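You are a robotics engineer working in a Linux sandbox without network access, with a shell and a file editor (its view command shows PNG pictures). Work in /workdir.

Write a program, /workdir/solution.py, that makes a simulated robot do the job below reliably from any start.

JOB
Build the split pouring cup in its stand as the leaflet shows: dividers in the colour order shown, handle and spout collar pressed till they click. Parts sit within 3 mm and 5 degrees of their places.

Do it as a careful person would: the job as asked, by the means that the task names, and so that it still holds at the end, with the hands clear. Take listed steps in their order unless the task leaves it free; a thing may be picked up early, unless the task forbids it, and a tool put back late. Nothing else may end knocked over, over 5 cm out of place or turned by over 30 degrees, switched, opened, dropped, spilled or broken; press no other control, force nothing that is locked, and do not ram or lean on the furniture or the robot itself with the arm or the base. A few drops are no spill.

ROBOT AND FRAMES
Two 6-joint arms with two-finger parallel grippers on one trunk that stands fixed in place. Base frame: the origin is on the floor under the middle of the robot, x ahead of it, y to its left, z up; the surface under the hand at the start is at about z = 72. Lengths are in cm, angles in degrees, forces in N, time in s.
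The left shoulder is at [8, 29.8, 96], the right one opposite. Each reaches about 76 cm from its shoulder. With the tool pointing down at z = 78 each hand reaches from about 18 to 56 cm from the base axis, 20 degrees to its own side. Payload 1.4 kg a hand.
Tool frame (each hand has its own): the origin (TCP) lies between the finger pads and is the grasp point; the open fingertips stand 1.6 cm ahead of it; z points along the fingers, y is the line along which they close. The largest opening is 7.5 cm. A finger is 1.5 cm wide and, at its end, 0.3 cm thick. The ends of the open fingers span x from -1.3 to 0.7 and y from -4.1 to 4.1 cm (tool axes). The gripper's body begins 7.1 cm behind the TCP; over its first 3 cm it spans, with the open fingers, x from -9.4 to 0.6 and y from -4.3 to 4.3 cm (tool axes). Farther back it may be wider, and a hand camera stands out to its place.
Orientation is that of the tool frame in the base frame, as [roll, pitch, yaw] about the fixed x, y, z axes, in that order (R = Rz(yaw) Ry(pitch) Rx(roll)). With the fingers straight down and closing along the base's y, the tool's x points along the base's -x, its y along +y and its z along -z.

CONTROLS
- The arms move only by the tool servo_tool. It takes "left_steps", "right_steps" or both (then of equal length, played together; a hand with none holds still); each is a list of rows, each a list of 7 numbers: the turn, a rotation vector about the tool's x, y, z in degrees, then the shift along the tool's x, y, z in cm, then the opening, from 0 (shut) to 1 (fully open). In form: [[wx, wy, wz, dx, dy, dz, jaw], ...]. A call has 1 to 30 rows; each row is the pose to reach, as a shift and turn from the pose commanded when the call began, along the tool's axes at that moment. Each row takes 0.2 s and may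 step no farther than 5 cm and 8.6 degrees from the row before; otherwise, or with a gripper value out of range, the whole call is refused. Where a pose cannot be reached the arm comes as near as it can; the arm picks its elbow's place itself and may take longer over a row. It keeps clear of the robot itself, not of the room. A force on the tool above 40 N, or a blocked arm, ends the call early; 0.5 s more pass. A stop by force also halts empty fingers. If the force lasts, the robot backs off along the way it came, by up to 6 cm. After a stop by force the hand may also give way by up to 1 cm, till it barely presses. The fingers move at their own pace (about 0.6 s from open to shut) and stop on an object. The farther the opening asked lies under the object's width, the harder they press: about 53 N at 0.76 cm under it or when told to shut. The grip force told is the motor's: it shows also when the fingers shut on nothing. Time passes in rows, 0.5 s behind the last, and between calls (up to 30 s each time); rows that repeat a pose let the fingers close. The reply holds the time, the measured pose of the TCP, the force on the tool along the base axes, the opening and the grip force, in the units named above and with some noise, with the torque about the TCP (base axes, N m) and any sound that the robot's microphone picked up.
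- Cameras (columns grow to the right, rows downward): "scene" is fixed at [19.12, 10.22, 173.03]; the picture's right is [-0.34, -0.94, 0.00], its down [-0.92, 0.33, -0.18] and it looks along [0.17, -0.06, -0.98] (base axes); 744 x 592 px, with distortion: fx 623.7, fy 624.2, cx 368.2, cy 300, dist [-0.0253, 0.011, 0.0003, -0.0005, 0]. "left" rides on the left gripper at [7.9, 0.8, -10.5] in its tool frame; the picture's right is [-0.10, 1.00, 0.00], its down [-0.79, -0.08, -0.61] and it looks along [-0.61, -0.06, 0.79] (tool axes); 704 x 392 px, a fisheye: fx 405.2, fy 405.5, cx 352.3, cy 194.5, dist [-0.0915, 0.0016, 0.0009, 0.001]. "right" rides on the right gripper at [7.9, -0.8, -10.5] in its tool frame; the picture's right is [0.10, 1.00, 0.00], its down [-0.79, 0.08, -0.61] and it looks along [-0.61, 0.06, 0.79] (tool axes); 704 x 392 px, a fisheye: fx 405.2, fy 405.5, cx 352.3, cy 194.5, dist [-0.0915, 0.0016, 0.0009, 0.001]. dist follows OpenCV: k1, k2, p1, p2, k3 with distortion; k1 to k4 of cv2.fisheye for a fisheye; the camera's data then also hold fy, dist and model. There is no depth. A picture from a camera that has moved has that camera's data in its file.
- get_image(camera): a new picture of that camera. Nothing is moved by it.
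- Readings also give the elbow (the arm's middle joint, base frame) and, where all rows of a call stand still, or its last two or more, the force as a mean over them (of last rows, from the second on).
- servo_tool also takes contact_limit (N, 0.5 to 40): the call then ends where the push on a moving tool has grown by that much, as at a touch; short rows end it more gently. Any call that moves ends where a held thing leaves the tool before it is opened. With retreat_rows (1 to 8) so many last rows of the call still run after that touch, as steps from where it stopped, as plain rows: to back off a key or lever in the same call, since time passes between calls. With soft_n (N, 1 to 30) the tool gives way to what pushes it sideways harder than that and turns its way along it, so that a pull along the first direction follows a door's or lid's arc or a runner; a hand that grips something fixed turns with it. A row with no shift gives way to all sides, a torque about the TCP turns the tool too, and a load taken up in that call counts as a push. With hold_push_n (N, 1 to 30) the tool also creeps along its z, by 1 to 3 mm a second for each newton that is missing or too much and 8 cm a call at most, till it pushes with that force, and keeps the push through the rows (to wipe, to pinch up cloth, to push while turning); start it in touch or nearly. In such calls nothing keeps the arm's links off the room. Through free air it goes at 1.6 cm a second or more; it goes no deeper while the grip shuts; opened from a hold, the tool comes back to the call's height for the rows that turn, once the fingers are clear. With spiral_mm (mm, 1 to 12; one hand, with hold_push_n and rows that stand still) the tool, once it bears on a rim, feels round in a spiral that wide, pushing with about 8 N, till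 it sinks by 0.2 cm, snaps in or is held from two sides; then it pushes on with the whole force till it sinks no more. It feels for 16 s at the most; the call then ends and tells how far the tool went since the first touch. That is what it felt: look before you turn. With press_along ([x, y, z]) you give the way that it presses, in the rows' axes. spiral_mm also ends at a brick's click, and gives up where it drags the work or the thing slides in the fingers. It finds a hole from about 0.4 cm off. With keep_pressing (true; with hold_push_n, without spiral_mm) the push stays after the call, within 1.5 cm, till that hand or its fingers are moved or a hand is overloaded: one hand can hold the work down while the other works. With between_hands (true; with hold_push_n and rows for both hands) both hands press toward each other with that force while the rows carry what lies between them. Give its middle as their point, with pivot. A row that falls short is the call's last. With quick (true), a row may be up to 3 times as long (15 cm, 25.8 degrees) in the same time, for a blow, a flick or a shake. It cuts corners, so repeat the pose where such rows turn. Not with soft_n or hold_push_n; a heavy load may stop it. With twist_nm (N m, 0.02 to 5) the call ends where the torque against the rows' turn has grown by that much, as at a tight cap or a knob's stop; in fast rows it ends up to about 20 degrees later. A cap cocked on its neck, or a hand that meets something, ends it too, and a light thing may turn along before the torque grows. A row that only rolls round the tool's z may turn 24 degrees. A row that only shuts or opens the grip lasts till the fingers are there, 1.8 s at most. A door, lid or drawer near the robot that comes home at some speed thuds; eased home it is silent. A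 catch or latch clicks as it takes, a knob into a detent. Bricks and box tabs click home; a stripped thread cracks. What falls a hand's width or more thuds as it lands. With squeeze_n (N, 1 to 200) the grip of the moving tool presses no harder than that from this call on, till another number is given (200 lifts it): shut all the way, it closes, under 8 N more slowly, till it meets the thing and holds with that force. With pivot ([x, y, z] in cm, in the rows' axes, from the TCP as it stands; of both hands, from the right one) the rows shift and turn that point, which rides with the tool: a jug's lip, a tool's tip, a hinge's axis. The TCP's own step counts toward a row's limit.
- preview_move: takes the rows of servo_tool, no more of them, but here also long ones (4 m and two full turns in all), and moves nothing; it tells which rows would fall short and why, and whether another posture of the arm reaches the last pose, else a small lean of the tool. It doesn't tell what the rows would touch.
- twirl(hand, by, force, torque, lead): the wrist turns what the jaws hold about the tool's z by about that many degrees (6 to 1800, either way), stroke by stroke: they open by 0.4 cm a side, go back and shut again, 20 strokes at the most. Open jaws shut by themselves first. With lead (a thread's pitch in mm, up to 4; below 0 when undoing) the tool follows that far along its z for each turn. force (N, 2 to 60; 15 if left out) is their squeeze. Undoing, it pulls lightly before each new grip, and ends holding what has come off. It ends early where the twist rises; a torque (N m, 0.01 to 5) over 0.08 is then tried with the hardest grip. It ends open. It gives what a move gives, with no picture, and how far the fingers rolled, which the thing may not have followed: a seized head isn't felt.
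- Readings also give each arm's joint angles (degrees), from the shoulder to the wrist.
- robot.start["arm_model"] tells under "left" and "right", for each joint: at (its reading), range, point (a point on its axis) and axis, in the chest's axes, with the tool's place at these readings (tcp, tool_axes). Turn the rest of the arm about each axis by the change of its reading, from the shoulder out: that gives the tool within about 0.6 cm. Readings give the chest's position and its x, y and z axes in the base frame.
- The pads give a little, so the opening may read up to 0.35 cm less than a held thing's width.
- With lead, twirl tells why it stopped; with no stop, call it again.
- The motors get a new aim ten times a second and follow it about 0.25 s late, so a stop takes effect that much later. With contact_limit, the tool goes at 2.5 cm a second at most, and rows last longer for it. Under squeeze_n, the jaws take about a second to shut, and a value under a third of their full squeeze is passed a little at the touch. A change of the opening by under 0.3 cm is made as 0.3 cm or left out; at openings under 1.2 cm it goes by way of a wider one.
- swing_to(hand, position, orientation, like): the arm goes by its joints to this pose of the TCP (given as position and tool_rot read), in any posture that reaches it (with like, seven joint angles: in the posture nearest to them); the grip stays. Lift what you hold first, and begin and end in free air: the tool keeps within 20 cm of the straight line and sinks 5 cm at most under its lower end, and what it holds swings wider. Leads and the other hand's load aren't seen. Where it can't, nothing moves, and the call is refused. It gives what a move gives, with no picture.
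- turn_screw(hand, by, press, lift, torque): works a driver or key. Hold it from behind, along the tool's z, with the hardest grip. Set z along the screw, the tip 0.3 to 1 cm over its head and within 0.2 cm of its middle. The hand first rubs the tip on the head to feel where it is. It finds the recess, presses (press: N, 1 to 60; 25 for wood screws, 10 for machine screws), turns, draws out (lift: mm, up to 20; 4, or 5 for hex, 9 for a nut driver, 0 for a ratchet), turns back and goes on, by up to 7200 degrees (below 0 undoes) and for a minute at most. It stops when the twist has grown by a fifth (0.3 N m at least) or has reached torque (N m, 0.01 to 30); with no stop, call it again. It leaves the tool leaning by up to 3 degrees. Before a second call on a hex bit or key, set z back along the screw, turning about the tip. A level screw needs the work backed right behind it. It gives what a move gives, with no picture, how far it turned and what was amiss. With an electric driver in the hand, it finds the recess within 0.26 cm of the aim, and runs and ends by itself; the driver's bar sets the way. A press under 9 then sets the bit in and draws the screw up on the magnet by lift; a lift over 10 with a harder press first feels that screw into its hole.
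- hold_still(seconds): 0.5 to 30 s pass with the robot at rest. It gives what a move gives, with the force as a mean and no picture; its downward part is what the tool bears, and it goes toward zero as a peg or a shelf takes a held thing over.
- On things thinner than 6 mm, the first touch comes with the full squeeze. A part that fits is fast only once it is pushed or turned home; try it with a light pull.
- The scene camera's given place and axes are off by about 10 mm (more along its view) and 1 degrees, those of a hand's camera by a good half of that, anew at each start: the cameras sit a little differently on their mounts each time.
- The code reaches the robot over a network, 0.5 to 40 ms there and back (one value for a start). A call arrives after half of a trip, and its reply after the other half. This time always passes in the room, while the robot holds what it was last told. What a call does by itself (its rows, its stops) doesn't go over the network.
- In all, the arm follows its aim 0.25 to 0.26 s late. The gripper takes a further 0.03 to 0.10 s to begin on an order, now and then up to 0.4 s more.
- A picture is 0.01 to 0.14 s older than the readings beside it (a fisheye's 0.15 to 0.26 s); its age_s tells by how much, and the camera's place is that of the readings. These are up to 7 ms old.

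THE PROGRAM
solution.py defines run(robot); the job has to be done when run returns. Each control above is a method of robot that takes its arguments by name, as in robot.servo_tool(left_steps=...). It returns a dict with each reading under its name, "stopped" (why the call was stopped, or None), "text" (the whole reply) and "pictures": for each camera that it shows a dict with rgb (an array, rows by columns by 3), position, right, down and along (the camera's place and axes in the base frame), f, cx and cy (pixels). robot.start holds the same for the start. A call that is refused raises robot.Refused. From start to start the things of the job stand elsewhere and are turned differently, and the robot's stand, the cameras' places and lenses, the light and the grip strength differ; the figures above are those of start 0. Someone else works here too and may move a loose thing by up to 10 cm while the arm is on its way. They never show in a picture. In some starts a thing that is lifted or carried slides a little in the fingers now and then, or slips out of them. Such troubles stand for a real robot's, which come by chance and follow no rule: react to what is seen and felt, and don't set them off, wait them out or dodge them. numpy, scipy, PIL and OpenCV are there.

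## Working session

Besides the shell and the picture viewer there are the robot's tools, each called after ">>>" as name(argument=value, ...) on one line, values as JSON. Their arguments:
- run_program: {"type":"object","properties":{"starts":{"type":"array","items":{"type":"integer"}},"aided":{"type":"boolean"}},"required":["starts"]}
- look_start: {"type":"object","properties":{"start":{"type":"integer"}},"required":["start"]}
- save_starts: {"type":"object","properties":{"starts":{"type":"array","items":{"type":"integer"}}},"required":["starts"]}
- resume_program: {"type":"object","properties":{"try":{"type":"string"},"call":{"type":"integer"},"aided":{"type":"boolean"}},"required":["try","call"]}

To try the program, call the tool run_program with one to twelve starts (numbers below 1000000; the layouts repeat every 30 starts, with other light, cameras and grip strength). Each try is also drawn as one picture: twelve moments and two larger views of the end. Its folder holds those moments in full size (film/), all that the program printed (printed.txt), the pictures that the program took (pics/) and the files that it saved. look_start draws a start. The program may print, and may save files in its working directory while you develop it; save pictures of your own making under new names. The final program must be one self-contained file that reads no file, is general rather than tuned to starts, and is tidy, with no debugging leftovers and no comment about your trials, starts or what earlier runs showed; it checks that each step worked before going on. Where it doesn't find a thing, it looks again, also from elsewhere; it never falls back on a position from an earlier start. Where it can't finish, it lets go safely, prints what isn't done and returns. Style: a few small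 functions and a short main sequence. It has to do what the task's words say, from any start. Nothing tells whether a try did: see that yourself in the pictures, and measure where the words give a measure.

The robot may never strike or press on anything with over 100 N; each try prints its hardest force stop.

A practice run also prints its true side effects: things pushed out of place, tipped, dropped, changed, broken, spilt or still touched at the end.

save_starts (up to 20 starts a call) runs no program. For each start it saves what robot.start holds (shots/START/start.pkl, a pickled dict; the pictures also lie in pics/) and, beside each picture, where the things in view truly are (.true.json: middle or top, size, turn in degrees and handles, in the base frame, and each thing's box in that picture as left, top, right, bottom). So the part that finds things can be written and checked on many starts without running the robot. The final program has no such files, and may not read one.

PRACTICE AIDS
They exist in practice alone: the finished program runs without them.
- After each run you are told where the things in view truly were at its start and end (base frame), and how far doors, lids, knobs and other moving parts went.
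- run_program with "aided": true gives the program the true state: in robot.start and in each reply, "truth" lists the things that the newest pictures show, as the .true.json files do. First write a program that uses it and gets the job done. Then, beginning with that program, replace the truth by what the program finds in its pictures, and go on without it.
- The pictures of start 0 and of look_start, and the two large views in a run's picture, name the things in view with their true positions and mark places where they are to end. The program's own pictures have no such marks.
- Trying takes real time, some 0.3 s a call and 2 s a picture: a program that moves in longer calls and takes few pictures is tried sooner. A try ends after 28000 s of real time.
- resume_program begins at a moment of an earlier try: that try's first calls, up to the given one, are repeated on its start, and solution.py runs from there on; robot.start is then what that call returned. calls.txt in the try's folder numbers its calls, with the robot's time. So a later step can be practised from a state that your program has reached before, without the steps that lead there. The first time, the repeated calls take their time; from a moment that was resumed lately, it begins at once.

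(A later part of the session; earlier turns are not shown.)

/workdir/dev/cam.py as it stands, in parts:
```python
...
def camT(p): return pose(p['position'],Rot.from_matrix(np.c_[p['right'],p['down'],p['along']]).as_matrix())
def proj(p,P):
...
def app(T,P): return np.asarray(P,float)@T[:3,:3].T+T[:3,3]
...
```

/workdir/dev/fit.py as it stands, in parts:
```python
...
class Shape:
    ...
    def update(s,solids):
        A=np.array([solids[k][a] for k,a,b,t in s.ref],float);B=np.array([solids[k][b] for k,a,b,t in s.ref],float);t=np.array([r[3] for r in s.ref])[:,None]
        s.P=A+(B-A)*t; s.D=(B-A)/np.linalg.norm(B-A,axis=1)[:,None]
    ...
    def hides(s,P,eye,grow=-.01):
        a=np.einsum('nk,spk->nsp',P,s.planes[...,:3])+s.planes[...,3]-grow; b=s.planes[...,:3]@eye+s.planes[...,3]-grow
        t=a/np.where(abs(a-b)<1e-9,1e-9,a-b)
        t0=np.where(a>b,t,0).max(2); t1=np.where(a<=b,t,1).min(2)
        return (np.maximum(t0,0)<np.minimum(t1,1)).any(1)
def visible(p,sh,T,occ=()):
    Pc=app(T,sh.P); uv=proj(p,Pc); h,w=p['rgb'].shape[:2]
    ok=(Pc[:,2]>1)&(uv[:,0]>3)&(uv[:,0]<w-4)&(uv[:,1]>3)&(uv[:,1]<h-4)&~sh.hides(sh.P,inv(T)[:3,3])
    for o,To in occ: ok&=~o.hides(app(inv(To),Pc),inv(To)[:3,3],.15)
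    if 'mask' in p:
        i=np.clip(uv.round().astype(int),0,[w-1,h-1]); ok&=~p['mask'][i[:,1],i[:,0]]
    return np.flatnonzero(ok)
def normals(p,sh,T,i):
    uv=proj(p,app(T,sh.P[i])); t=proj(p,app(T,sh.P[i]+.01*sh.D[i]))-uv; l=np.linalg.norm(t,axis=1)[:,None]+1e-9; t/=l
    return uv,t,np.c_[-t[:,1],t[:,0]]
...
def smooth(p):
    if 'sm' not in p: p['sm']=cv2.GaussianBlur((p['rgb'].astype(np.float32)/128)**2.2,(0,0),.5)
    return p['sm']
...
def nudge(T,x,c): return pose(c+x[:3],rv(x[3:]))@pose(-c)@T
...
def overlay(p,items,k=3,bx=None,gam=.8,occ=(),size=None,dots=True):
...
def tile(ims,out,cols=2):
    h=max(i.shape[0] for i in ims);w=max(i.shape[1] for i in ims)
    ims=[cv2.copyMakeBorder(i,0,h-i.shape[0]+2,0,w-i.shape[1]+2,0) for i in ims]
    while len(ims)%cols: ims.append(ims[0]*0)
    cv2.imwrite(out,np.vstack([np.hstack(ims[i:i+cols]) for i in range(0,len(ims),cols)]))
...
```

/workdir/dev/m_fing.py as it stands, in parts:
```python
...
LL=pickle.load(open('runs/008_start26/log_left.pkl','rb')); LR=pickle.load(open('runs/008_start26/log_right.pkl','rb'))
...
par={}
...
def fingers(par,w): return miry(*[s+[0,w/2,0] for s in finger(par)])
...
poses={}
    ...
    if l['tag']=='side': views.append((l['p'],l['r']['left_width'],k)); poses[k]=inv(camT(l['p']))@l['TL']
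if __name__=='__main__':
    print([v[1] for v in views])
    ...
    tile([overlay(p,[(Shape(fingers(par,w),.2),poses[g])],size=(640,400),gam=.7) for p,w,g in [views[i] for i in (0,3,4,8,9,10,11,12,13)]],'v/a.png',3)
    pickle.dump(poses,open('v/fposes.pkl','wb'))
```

View /workdir/v/a.png

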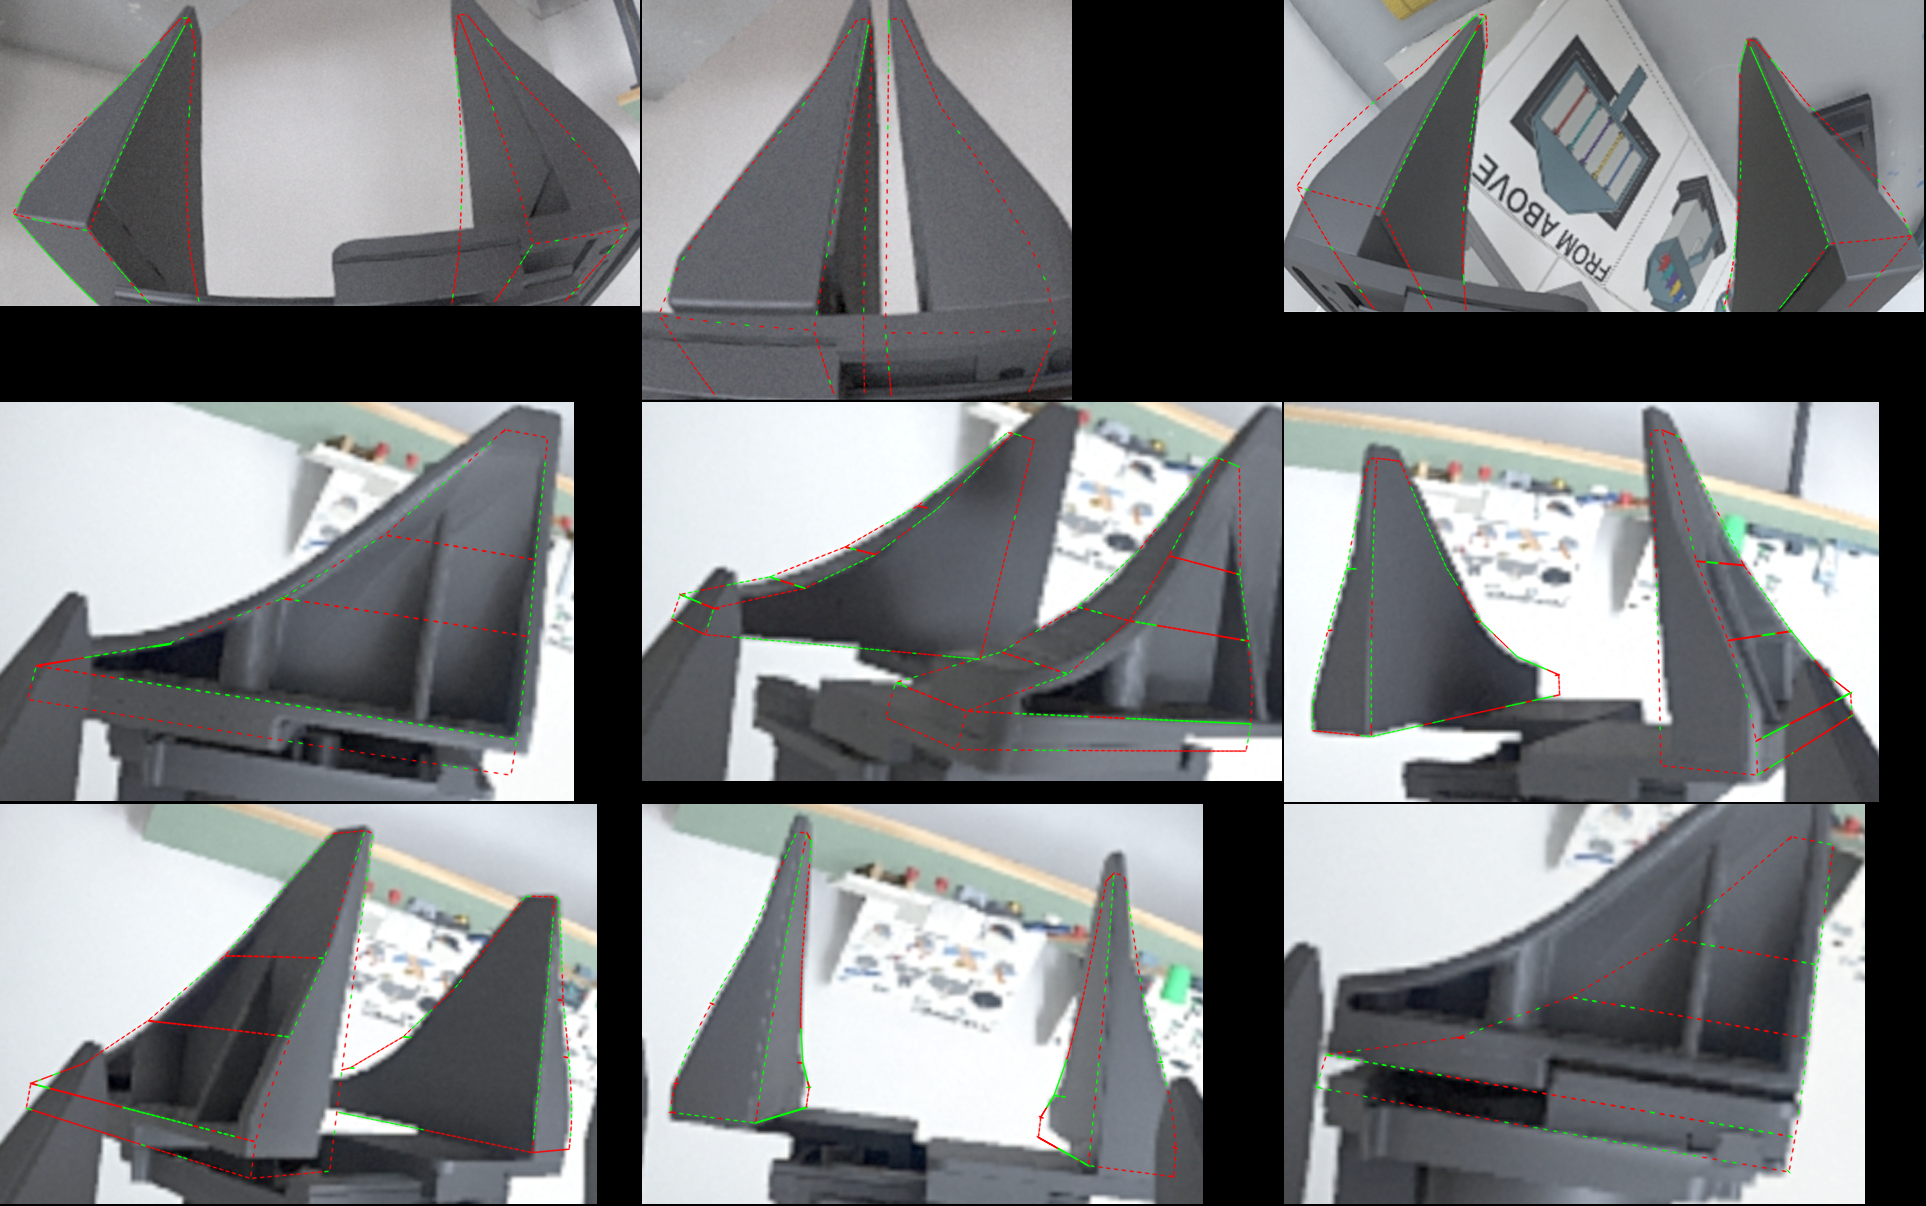

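```bash
cd /workdir && cat >> dev/fit.py <<'E'
def sides(sh,T,i,n):
    """+1 where the shape lies on the +normal side only, -1 on the other, 0 inside"""
    Ti=inv(T); eye=Ti[:3,3]; v=sh.P[i]-eye; m=np.cross(v,sh.D[i]); m/=np.linalg.norm(m,axis=1)[:,None]+1e-9
    return sh.hides(eye+4*(v+.06*m),eye).astype(int)-sh.hides(eye+4*(v-.06*m),eye)
def measure_pol(p,uv,t,n,R,side):
    s=np.arange(-R-1,R+1.01,.5); g=uv[:,None,None]+s[None,:,None,None]*n[:,None,None]+np.arange(-3,4,1.5)[None,None,:,None]*t[:,None,None]
    g=g.astype(np.float32).reshape(len(uv),-1,2)
    pr=cv2.remap(smooth(p),g[...,0],g[...,1],cv2.INTER_CUBIC,borderMode=cv2.BORDER_REPLICATE).reshape(len(uv),len(s),-1,3).mean(2).mean(2)
    d=-(pr[:,2:]-pr[:,:-2])*side[:,None]; s=s[1:-1]; e=(d[:,1:-1]*58/(pr[:,2:-2].clip(0)+.03)**.55).clip(0)
    pk=(d[:,1:-1]>=d[:,:-2])&(d[:,1:-1]>d[:,2:]); sc=np.where(pk,e*np.exp(-.5*(s[1:-1]/(.6*R))**2),0)
    j=sc.argmax(1)+1; r=np.arange(len(uv)); a,b,c=d[r,j-1],d[r,j],d[r,j+1]
    off=s[j]+.25*(a-c)/np.minimum(a-2*b+c,-1e-6); w=np.clip((e[r,j-1]-3)/5,0,1)*(sc.max(1)>0)
    return np.where(w>0,off,0),w
E
cat > dev/m_fing2.py <<'E'
import sys; sys.path.insert(0,'dev')
from m_fing import *
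# rough points first
pts=[(0,'o',-1,(91,315)),(0,'i',-1,(150,322)),(0,'t',-1,(238,137)),(0,'t',1,(467,120)),(0,'o',1,(637,316)),(3,'o',-1,(213,330)),(3,'i',-1,(311,335)),(3,'t',-1,(340,128)),(3,'t',1,(361,125)),
 (4,'t',-1,(222,142)),(4,'t',1,(455,158)),(4,'o',1,(601,352)),(4,'i',1,(537,362)),(4,'o',-1,(51,343)),(7,'t',-1,(325,147)),(7,'t',1,(349,149)),(7,'o',1,(467,369)),(7,'i',1,(367,374))]
def f(x):
    P=dict(t=np.r_[x[12],.12,1.6],o=np.r_[x[13],x[14],x[15]],i=np.r_[x[13],x[16],x[15]]); r=[]
    for v,k,s,uv in pts:
        p,w,g=views[v]; T=nudge(poses[g],x[:6] if g=='left' else x[6:12],np.zeros(3)); r+=list(proj(p,app(T,(P[k]+[0,w/2,0])*[1,s,1]))-uv)
    return np.r_[r,x[:12]*np.tile([1/.35]*3+[1/.5]*3,2)]
x=least_squares(f,np.r_[np.zeros(12),.5,.5,2.3,-5.5,.3]); print(x.x,x.fun)
x=x.x; poses['left']=nudge(poses['left'],x[:6],np.zeros(3)); poses['right']=nudge(poses['right'],x[6:12],np.zeros(3))
par.update(xf0=x[12],xf1=x[13],z6=x[15],yo6=x[14],yo5=x[14],yi1=x[16],xb6=-8.6,xb5=-8.5,xb4=-6.2,xb3=-4.2,xb2=-2.6)
side={4:[('t',-1,(418,63)),('o',-1,(406,207))],5:[('t',1,(353,78)),('t',-1,(441,80)),('i',1,(338,180)),('o',-1,(440,204))],6:[('t',-1,(264,66)),('t',1,(386,49)),('o',-1,(240,188)),('i',-1,(268,190))],
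 7:[('t',-1,(346,43)),('t',1,(433,75)),('o',-1,(292,191)),('i',-1,(326,192)),('o',1,(434,199))],8:[('t',-1,(292,46)),('t',1,(428,62)),('o',-1,(238,175)),('i',-1,(273,179))],9:[('t',-1,(412,65)),('o',-1,(398,195))],10:[('t',-1,(323,56)),('o',-1,(289,187)),('i',-1,(318,190))]}
P=dict(t=np.r_[x[12],.12,1.6],o=np.r_[x[13],x[14],x[15]],i=np.r_[x[13],x[16],x[15]])
for g,l in side.items():
    p,w,_=[v for v in views if v[2]==g][0]; c=poses[g][:3,3]
    f=lambda y:np.r_[np.concatenate([proj(p,app(nudge(poses[g],y,c),(P[k]+[0,w/2,0])*[1,s,1]))-uv for k,s,uv in l]),y*[1,1,1,.6,.6,.6]]
    y=least_squares(f,np.zeros(6)); poses[g]=nudge(poses[g],y.x,c); print(g,y.x)
nom={}
for h,L in (('left',LL),('right',LR)): nom[h]=inv(camT(L[0]['p']))@L[0]['T']
views=[views[i] for i in range(len(views))]
free=[k for k in par if k not in('z5',)]
def run(views,poses,par,radii,nom):
    G=list(poses)
    for R in radii:
        rows=[];offs=[];ws=[]; cache={}
        for p,w,g in views:
            if round(w,1) not in cache:
                sh=Shape(fingers(par,w),.25); P0=sh.P.copy(); dP=[]
                for f in free: sh.update(fingers({**par,f:par[f]+.01},w)); dP.append(sh.P-P0)
                sh.update(fingers(par,w)); cache[round(w,1)]=sh,P0,dP
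            sh,P0,dP=cache[round(w,1)]; T=poses[g]; i=visible(p,sh,T); uv,t,n=normals(p,sh,T,i); sd=sides(sh,T,i,n); k=(sd!=0)&(sh.P[i,2]>par['z6']+.05); i=i[k];uv=uv[k];t=t[k];n=n[k];sd=sd[k]
            off,ww=measure_pol(p,uv,t,n,R,sd); Jm=np.zeros((len(i),len(free)+6*len(G))); c=T[:3,3]
            for j,d in enumerate(dP): Jm[:,j]=((proj(p,app(T,P0[i]+d[i]))-uv)*n).sum(1)/.01
            for j,e in enumerate(np.eye(6)): Jm[:,len(free)+6*G.index(g)+j]=((proj(p,app(nudge(T,e*.01,c),P0[i]))-uv)*n).sum(1)/.01
            rows.append(Jm);offs.append(off);ws.append(ww)
        Jm=np.vstack(rows);off=np.concatenate(offs);w=np.concatenate(ws); x=np.zeros(Jm.shape[1]); H0=np.diag([60.]*len(free)+[3,3,3,.3,.3,.3]*len(G)); b0=np.zeros(len(x))
        for g in nom:
            def e(y): D=inv(nom[g]@inv(nudge(poses[g],y,poses[g][:3,3]))); return np.r_[D[:3,3]/.35,lg(D)/.4]
            A=np.stack([(e(u*.01)-e(u*0))/.01 for u in np.eye(6)],1); j=len(free)+6*G.index(g); H0[j:j+6,j:j+6]+=4*A.T@A; b0[j:j+6]-=4*A.T@e(np.zeros(6))
        for _ in range(8):
            r=off-Jm@x; W=w/(1+(r/(.25*R))**2); x=np.linalg.solve(Jm.T@(Jm*W[:,None])+H0,Jm.T@(W*off)+b0)
        for j,f in enumerate(free): par[f]+=x[j]
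        for k,g in enumerate(G): poses[g]=nudge(poses[g],x[len(free)+6*k:][:6],poses[g][:3,3])
        print(R,(w*np.exp(-.5*(r/.7)**2)).mean().round(2),end='; ')
    print({k:round(float(v),2) for k,v in par.items()})
if __name__=='__main__':
    run(views,poses,par,(14,12,10,8,6,6,4,4,3,3,3),nom)
    for g in nom: print(g,inv(poses[g])[:3,3],lg(nom[g]@inv(poses[g])))
    tile([overlay(p,[(Shape(fingers(par,w),.2),poses[g])],size=(640,400),gam=.7) for p,w,g in [views[i] for i in (0,3,4,8,9,10,11,12,13)]],'v/a.png',3)
    pickle.dump((par,poses),open('v/fposes.pkl','wb'))
E
python3 dev/m_fing2.py
```

```text
[-0.2   0.05 -0.43  0.36  1.22  2.   -0.31  0.85 -0.77 -0.27 -1.46 -1.61  1.74  1.76  2.28 -6.2   0.29] [ -3.6   -1.02  -1.78   3.25   2.77  -2.54   4.03   2.33  -8.66 -10.    -1.67   3.19   0.11   4.07   3.87  -1.32   2.59   0.63  -5.16   1.02  -2.49  -1.79   1.81  -2.6
   0.26   1.69   8.43  -9.88   0.47   0.44  -3.31  -0.42   3.08   4.2   -0.57   4.98  -0.57   0.14  -1.21   0.71   2.44   3.99  -0.89   2.42  -2.19  -0.54  -2.93  -3.22]
4 [-1.5   0.69 -0.39  0.32  0.42  0.87]
5 [-1.25  1.24 -1.48 -4.25 -0.9   3.33]
6 [ 0.73  0.57  0.03 -1.77 -3.35  2.79]
7 [-1.    0.95 -0.57 -5.39 -1.62  3.54]
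8 [ 0.06  0.72 -0.05 -0.45 -0.69  4.17]
9 [-1.5   1.02 -1.04  0.43  0.3   1.83]
10 [ 0.83  0.53  0.33 -0.5  -1.96  5.39]
14 0.57; 12 0.64; 10 0.67; 8 0.67; 6 0.69; 6 0.69; 4 0.71; 4 0.72; 3 0.72; 3 0.73; 3 0.73; {'xb0': 0.4, 'yo0': 0.29, 'xb1': -0.74, 'yo1': 0.47, 'xb2': -2.29, 'yo2': 0.81, 'xb3': -3.69, 'yo3': 1.52, 'xb4': -5.17, 'yo4': 2.03, 'xb5': -7.48, 'yo5': 2.37, 'xb6': -8.42, 'yo6': 2.43, 'xf0': 1.5, 'xf1': 1.37, 'yi0': -0.05, 'yi1': 0.3, 'z6': -6.2, 'z5': -4.8}
left [  7.63   0.72 -10.17] [ 0.25  0.02 -0.41]
right [ 8.06 -0.17 -9.46] [ 0.18 -0.1   0.33]
```

View /workdir/v/a.png

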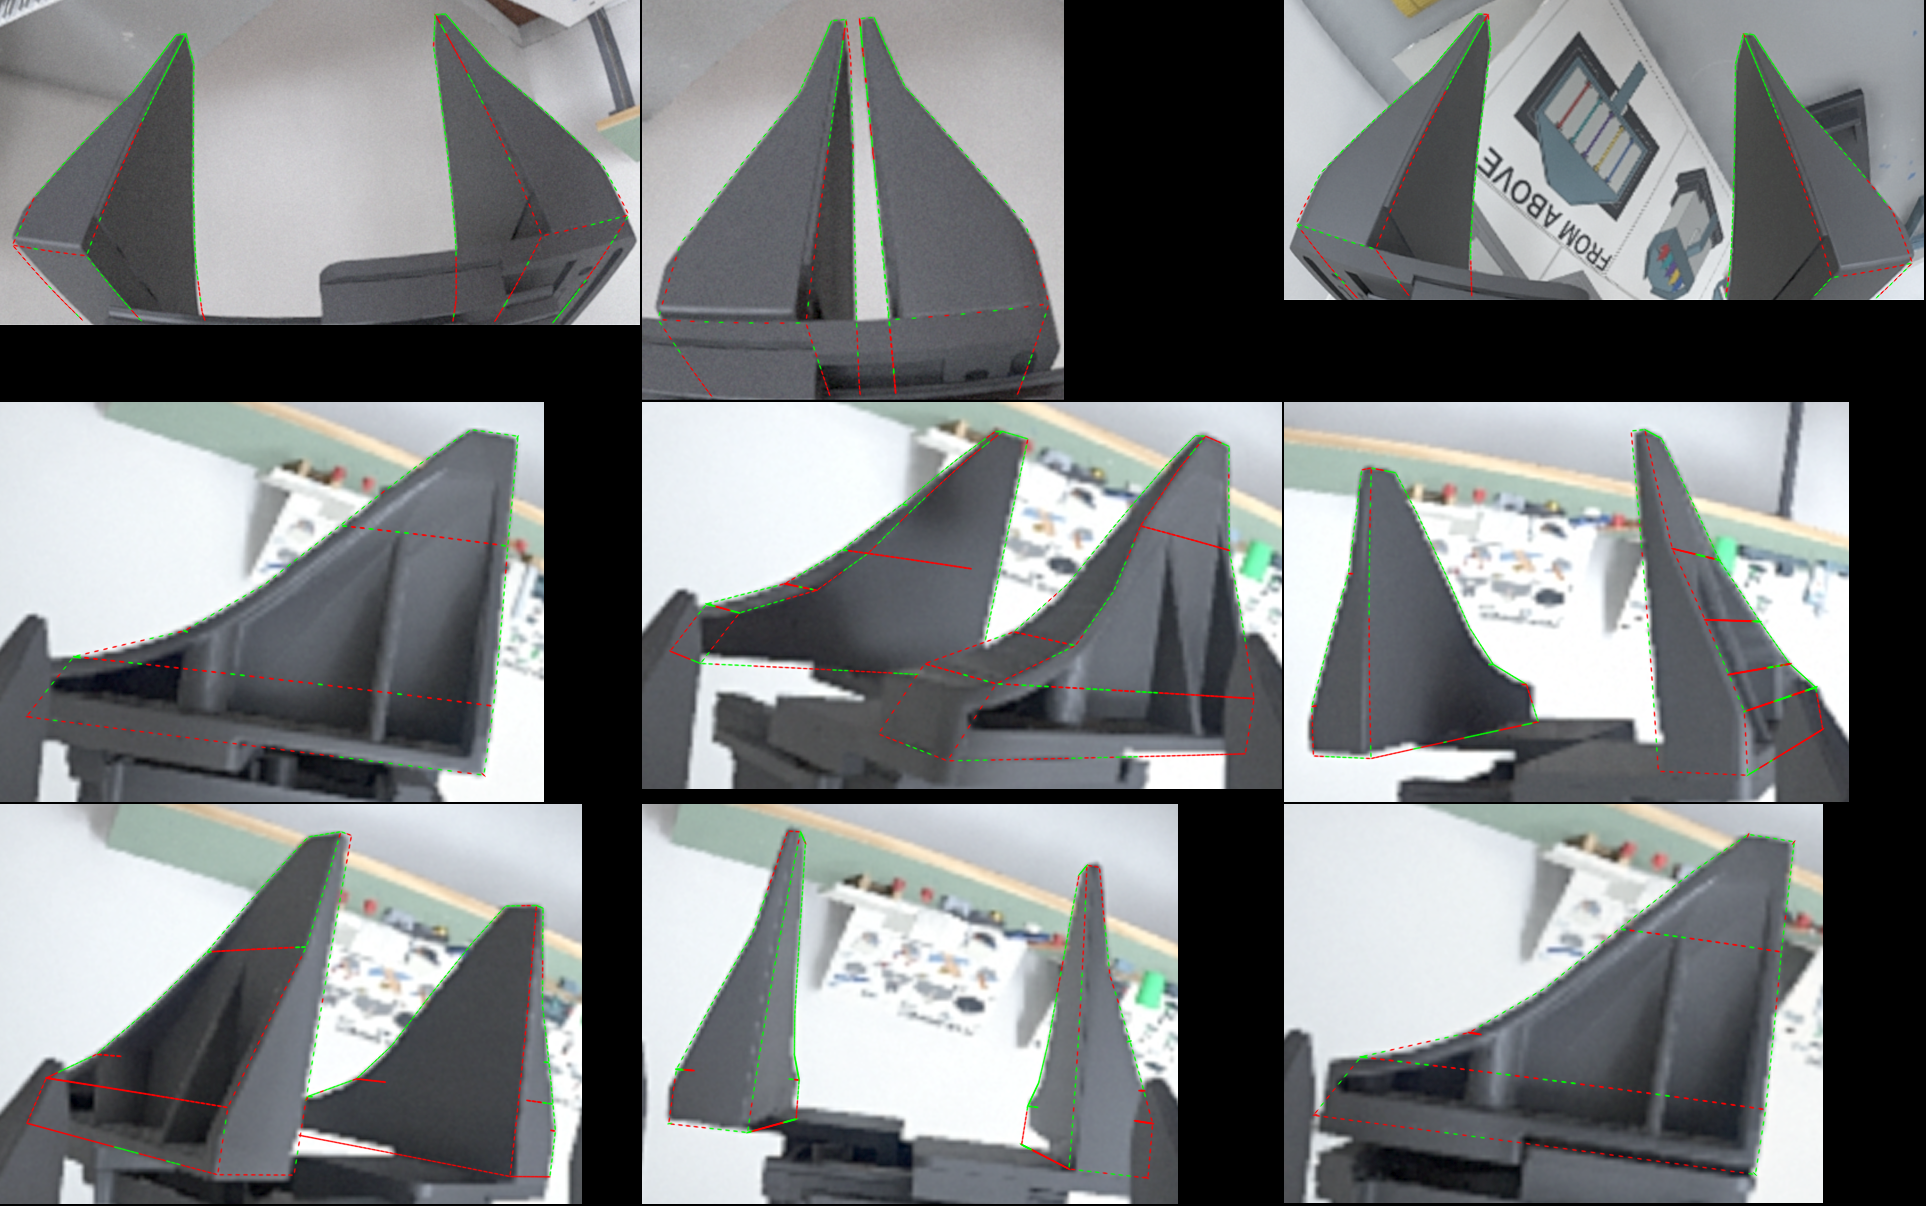

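```bash
cd /workdir; ls; ls dev v runs; wc -l dev/*.py; cat dev/kin.py dev/cam.py
```

```text
dev
pics
runs
shots
solution.py
start0
v
dev:
__pycache__
cam.py
crop.py
fit.py
kin.py
lib0.py
m_body.py
m_body2.py
m_fing.py
m_fing2.py
mont.py
sheet.py
t1.py
t2.py
t3.py
t4.py
t5.py
tab.py

runs:
003_start5
004_start3
005_start3
006_start26
007_start26
008_start26

v:
a.png
b.png
body_views.pkl
fposes.pkl
m0.png
m1.png
m2.png
m3.png
m4.png
truth.txt
   34 dev/cam.py
    8 dev/crop.py
  153 dev/fit.py
   44 dev/kin.py
   81 dev/lib0.py
   13 dev/m_body.py
   12 dev/m_body2.py
   27 dev/m_fing.py
   53 dev/m_fing2.py
   15 dev/mont.py
   17 dev/sheet.py
   17 dev/t1.py
   14 dev/t2.py
    6 dev/t3.py
    7 dev/t4.py
    8 dev/t5.py
   11 dev/tab.py
  520 total
import numpy as np
from scipy.spatial.transform import Rotation as Rot
def pose(p=(0,0,0), R=None):
    T=np.eye(4); T[:3,3]=p
    if R is not None: T[:3,:3]=R
    return T
def rv(v):
    v=np.radians(np.asarray(v,float)); a=np.linalg.norm(v)
    if a<1e-12: return np.eye(3)
    x,y,z=v/a; K=np.array([[0,-z,y],[z,0,-x],[-y,x,0]])
    return np.eye(3)+np.sin(a)*K+(1-np.cos(a))*K@K
def lg(R): return Rot.from_matrix(R[:3,:3]).as_rotvec(degrees=True)
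def rpy(a): return Rot.from_euler('xyz',a,degrees=True).as_matrix()
def to_rpy(R): return Rot.from_matrix(R[:3,:3]).as_euler('xyz',degrees=True)
inv=np.linalg.inv
J=[0,1,3,4,5,6]
class Arm:
    def __init__(s,start,hand):
        m=start['arm_model'][hand]; c=np.array([0,0,96.0])
        s.at=np.array(m['at'])[J]; s.range=np.array(m['range'])[J]
        s.pt=np.array(m['point'])[J]+c; s.ax=np.array(m['axis'])[J]; s.ax/=np.linalg.norm(s.ax,axis=1)[:,None]
        s.T0=pose(np.array(m['tcp'])+c, Rot.from_matrix(np.array(m['tool_axes']).T).as_matrix())
    def fk(s,q,jac=False):
        T=np.eye(4); P=[];A=[]
        for i in range(6):
            P.append(T[:3,:3]@s.pt[i]+T[:3,3]);A.append(T[:3,:3]@s.ax[i])
            R=rv(s.ax[i]*(q[i]-s.at[i])); T=T@pose(s.pt[i]-R@s.pt[i],R)
        T=T@s.T0
        if not jac: return T
        P=np.array(P);A=np.array(A)
        return T,np.vstack([np.cross(A,T[:3,3]-P).T*np.pi/180,A.T]),P
    def ik(s,T,q,n=60,margin=0):
        q=np.array(q,float)
        for _ in range(n):
            F,Jm,_p=s.fk(q,True)
            e=np.r_[T[:3,3]-F[:3,3],lg(T[:3,:3]@F[:3,:3].T)]
            if np.abs(e).max()<1e-3: break
            d=np.linalg.solve(Jm.T@Jm+1e-4*np.eye(6),Jm.T@e)
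            q=np.clip(q+d*min(1,20/np.abs(d).max()),s.range[:,0]+margin,s.range[:,1]-margin)
        return q,np.abs(e).max()
def tool(p,az,tilt,roll=0):
    """az: heading the fingers lean to; tilt from straight down; roll about tool z"""
    R=rv([0,0,az])@rv([0,-tilt,0])@np.diag([-1.,1,-1])@rv([0,0,roll])
    return pose(p,R)
import numpy as np, cv2, json, pickle
from kin import *
def camT(p): return pose(p['position'],Rot.from_matrix(np.c_[p['right'],p['down'],p['along']]).as_matrix())
def proj(p,P):
    P=np.asarray(P,float); d=p['dist']
    if p['model']=='fisheye':
        r=np.hypot(P[...,0],P[...,1])+1e-12; t=np.arctan2(r,P[...,2]); t2=t*t
        s=t*(1+t2*(d[0]+t2*(d[1]+t2*(d[2]+t2*d[3]))))/r; x,y=P[...,0]*s,P[...,1]*s
    else:
        x,y=P[...,0]/P[...,2],P[...,1]/P[...,2]; r2=x*x+y*y; k=1+r2*(d[0]+r2*(d[1]+r2*d[4]))
        x,y=x*k+2*d[2]*x*y+d[3]*(r2+2*x*x),y*k+d[2]*(r2+2*y*y)+2*d[3]*x*y
    return np.stack([p['f']*x+p['cx'],p['fy']*y+p['cy']],-1)
def ray(p,uv):
    uv=np.asarray(uv,float).reshape(-1,1,2); K=np.array([[p['f'],0,p['cx']],[0,p['fy'],p['cy']],[0,0,1]])
    u=(cv2.fisheye.undistortPoints if p['model']=='fisheye' else cv2.undistortPoints)(uv,K,np.array(p['dist'],float))[:,0]
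    u=np.c_[u,np.ones(len(u))]; return u/np.linalg.norm(u,axis=1)[:,None]
def app(T,P): return np.asarray(P,float)@T[:3,:3].T+T[:3,3]
def load(s): return pickle.load(open(f'/workdir/shots/{s}/start.pkl','rb'))
def true(s):
    t={}
    for c in ['scene','left','right']:
        for th in json.load(open(f'/workdir/shots/{s}/pics/000_{c}.true.json'))['things']: t[th['name']]=th
    return t
def zoom(p,box,k,gam=1):
    x0,y0,x1,y1=box
    M=np.array([[k,0,-k*x0],[0,k,-k*y0]],float)
    im=cv2.warpAffine(p['rgb'][...,::-1],M,(int((x1-x0)*k),int((y1-y0)*k)),flags=cv2.INTER_CUBIC)
    return np.ascontiguousarray((255*(im/255.)**gam).astype(np.uint8))
def draw(im,p,box,k,Tc,a,b,col=(0,255,0)):
    P=np.linspace(a,b,12); uv=(proj(p,app(Tc,P))-box[:2])*k
    cv2.polylines(im,[np.round(uv*16).astype(np.int32)],False,col,1,cv2.LINE_AA,4)
def boxedges(lo,hi):
    c=np.array([[x,y,z] for x in (lo[0],hi[0]) for y in (lo[1],hi[1]) for z in (lo[2],hi[2])],float)
    return [(c[i],c[j]) for i in range(8) for j in range(i) if bin(i^j).count('1')==1]
```

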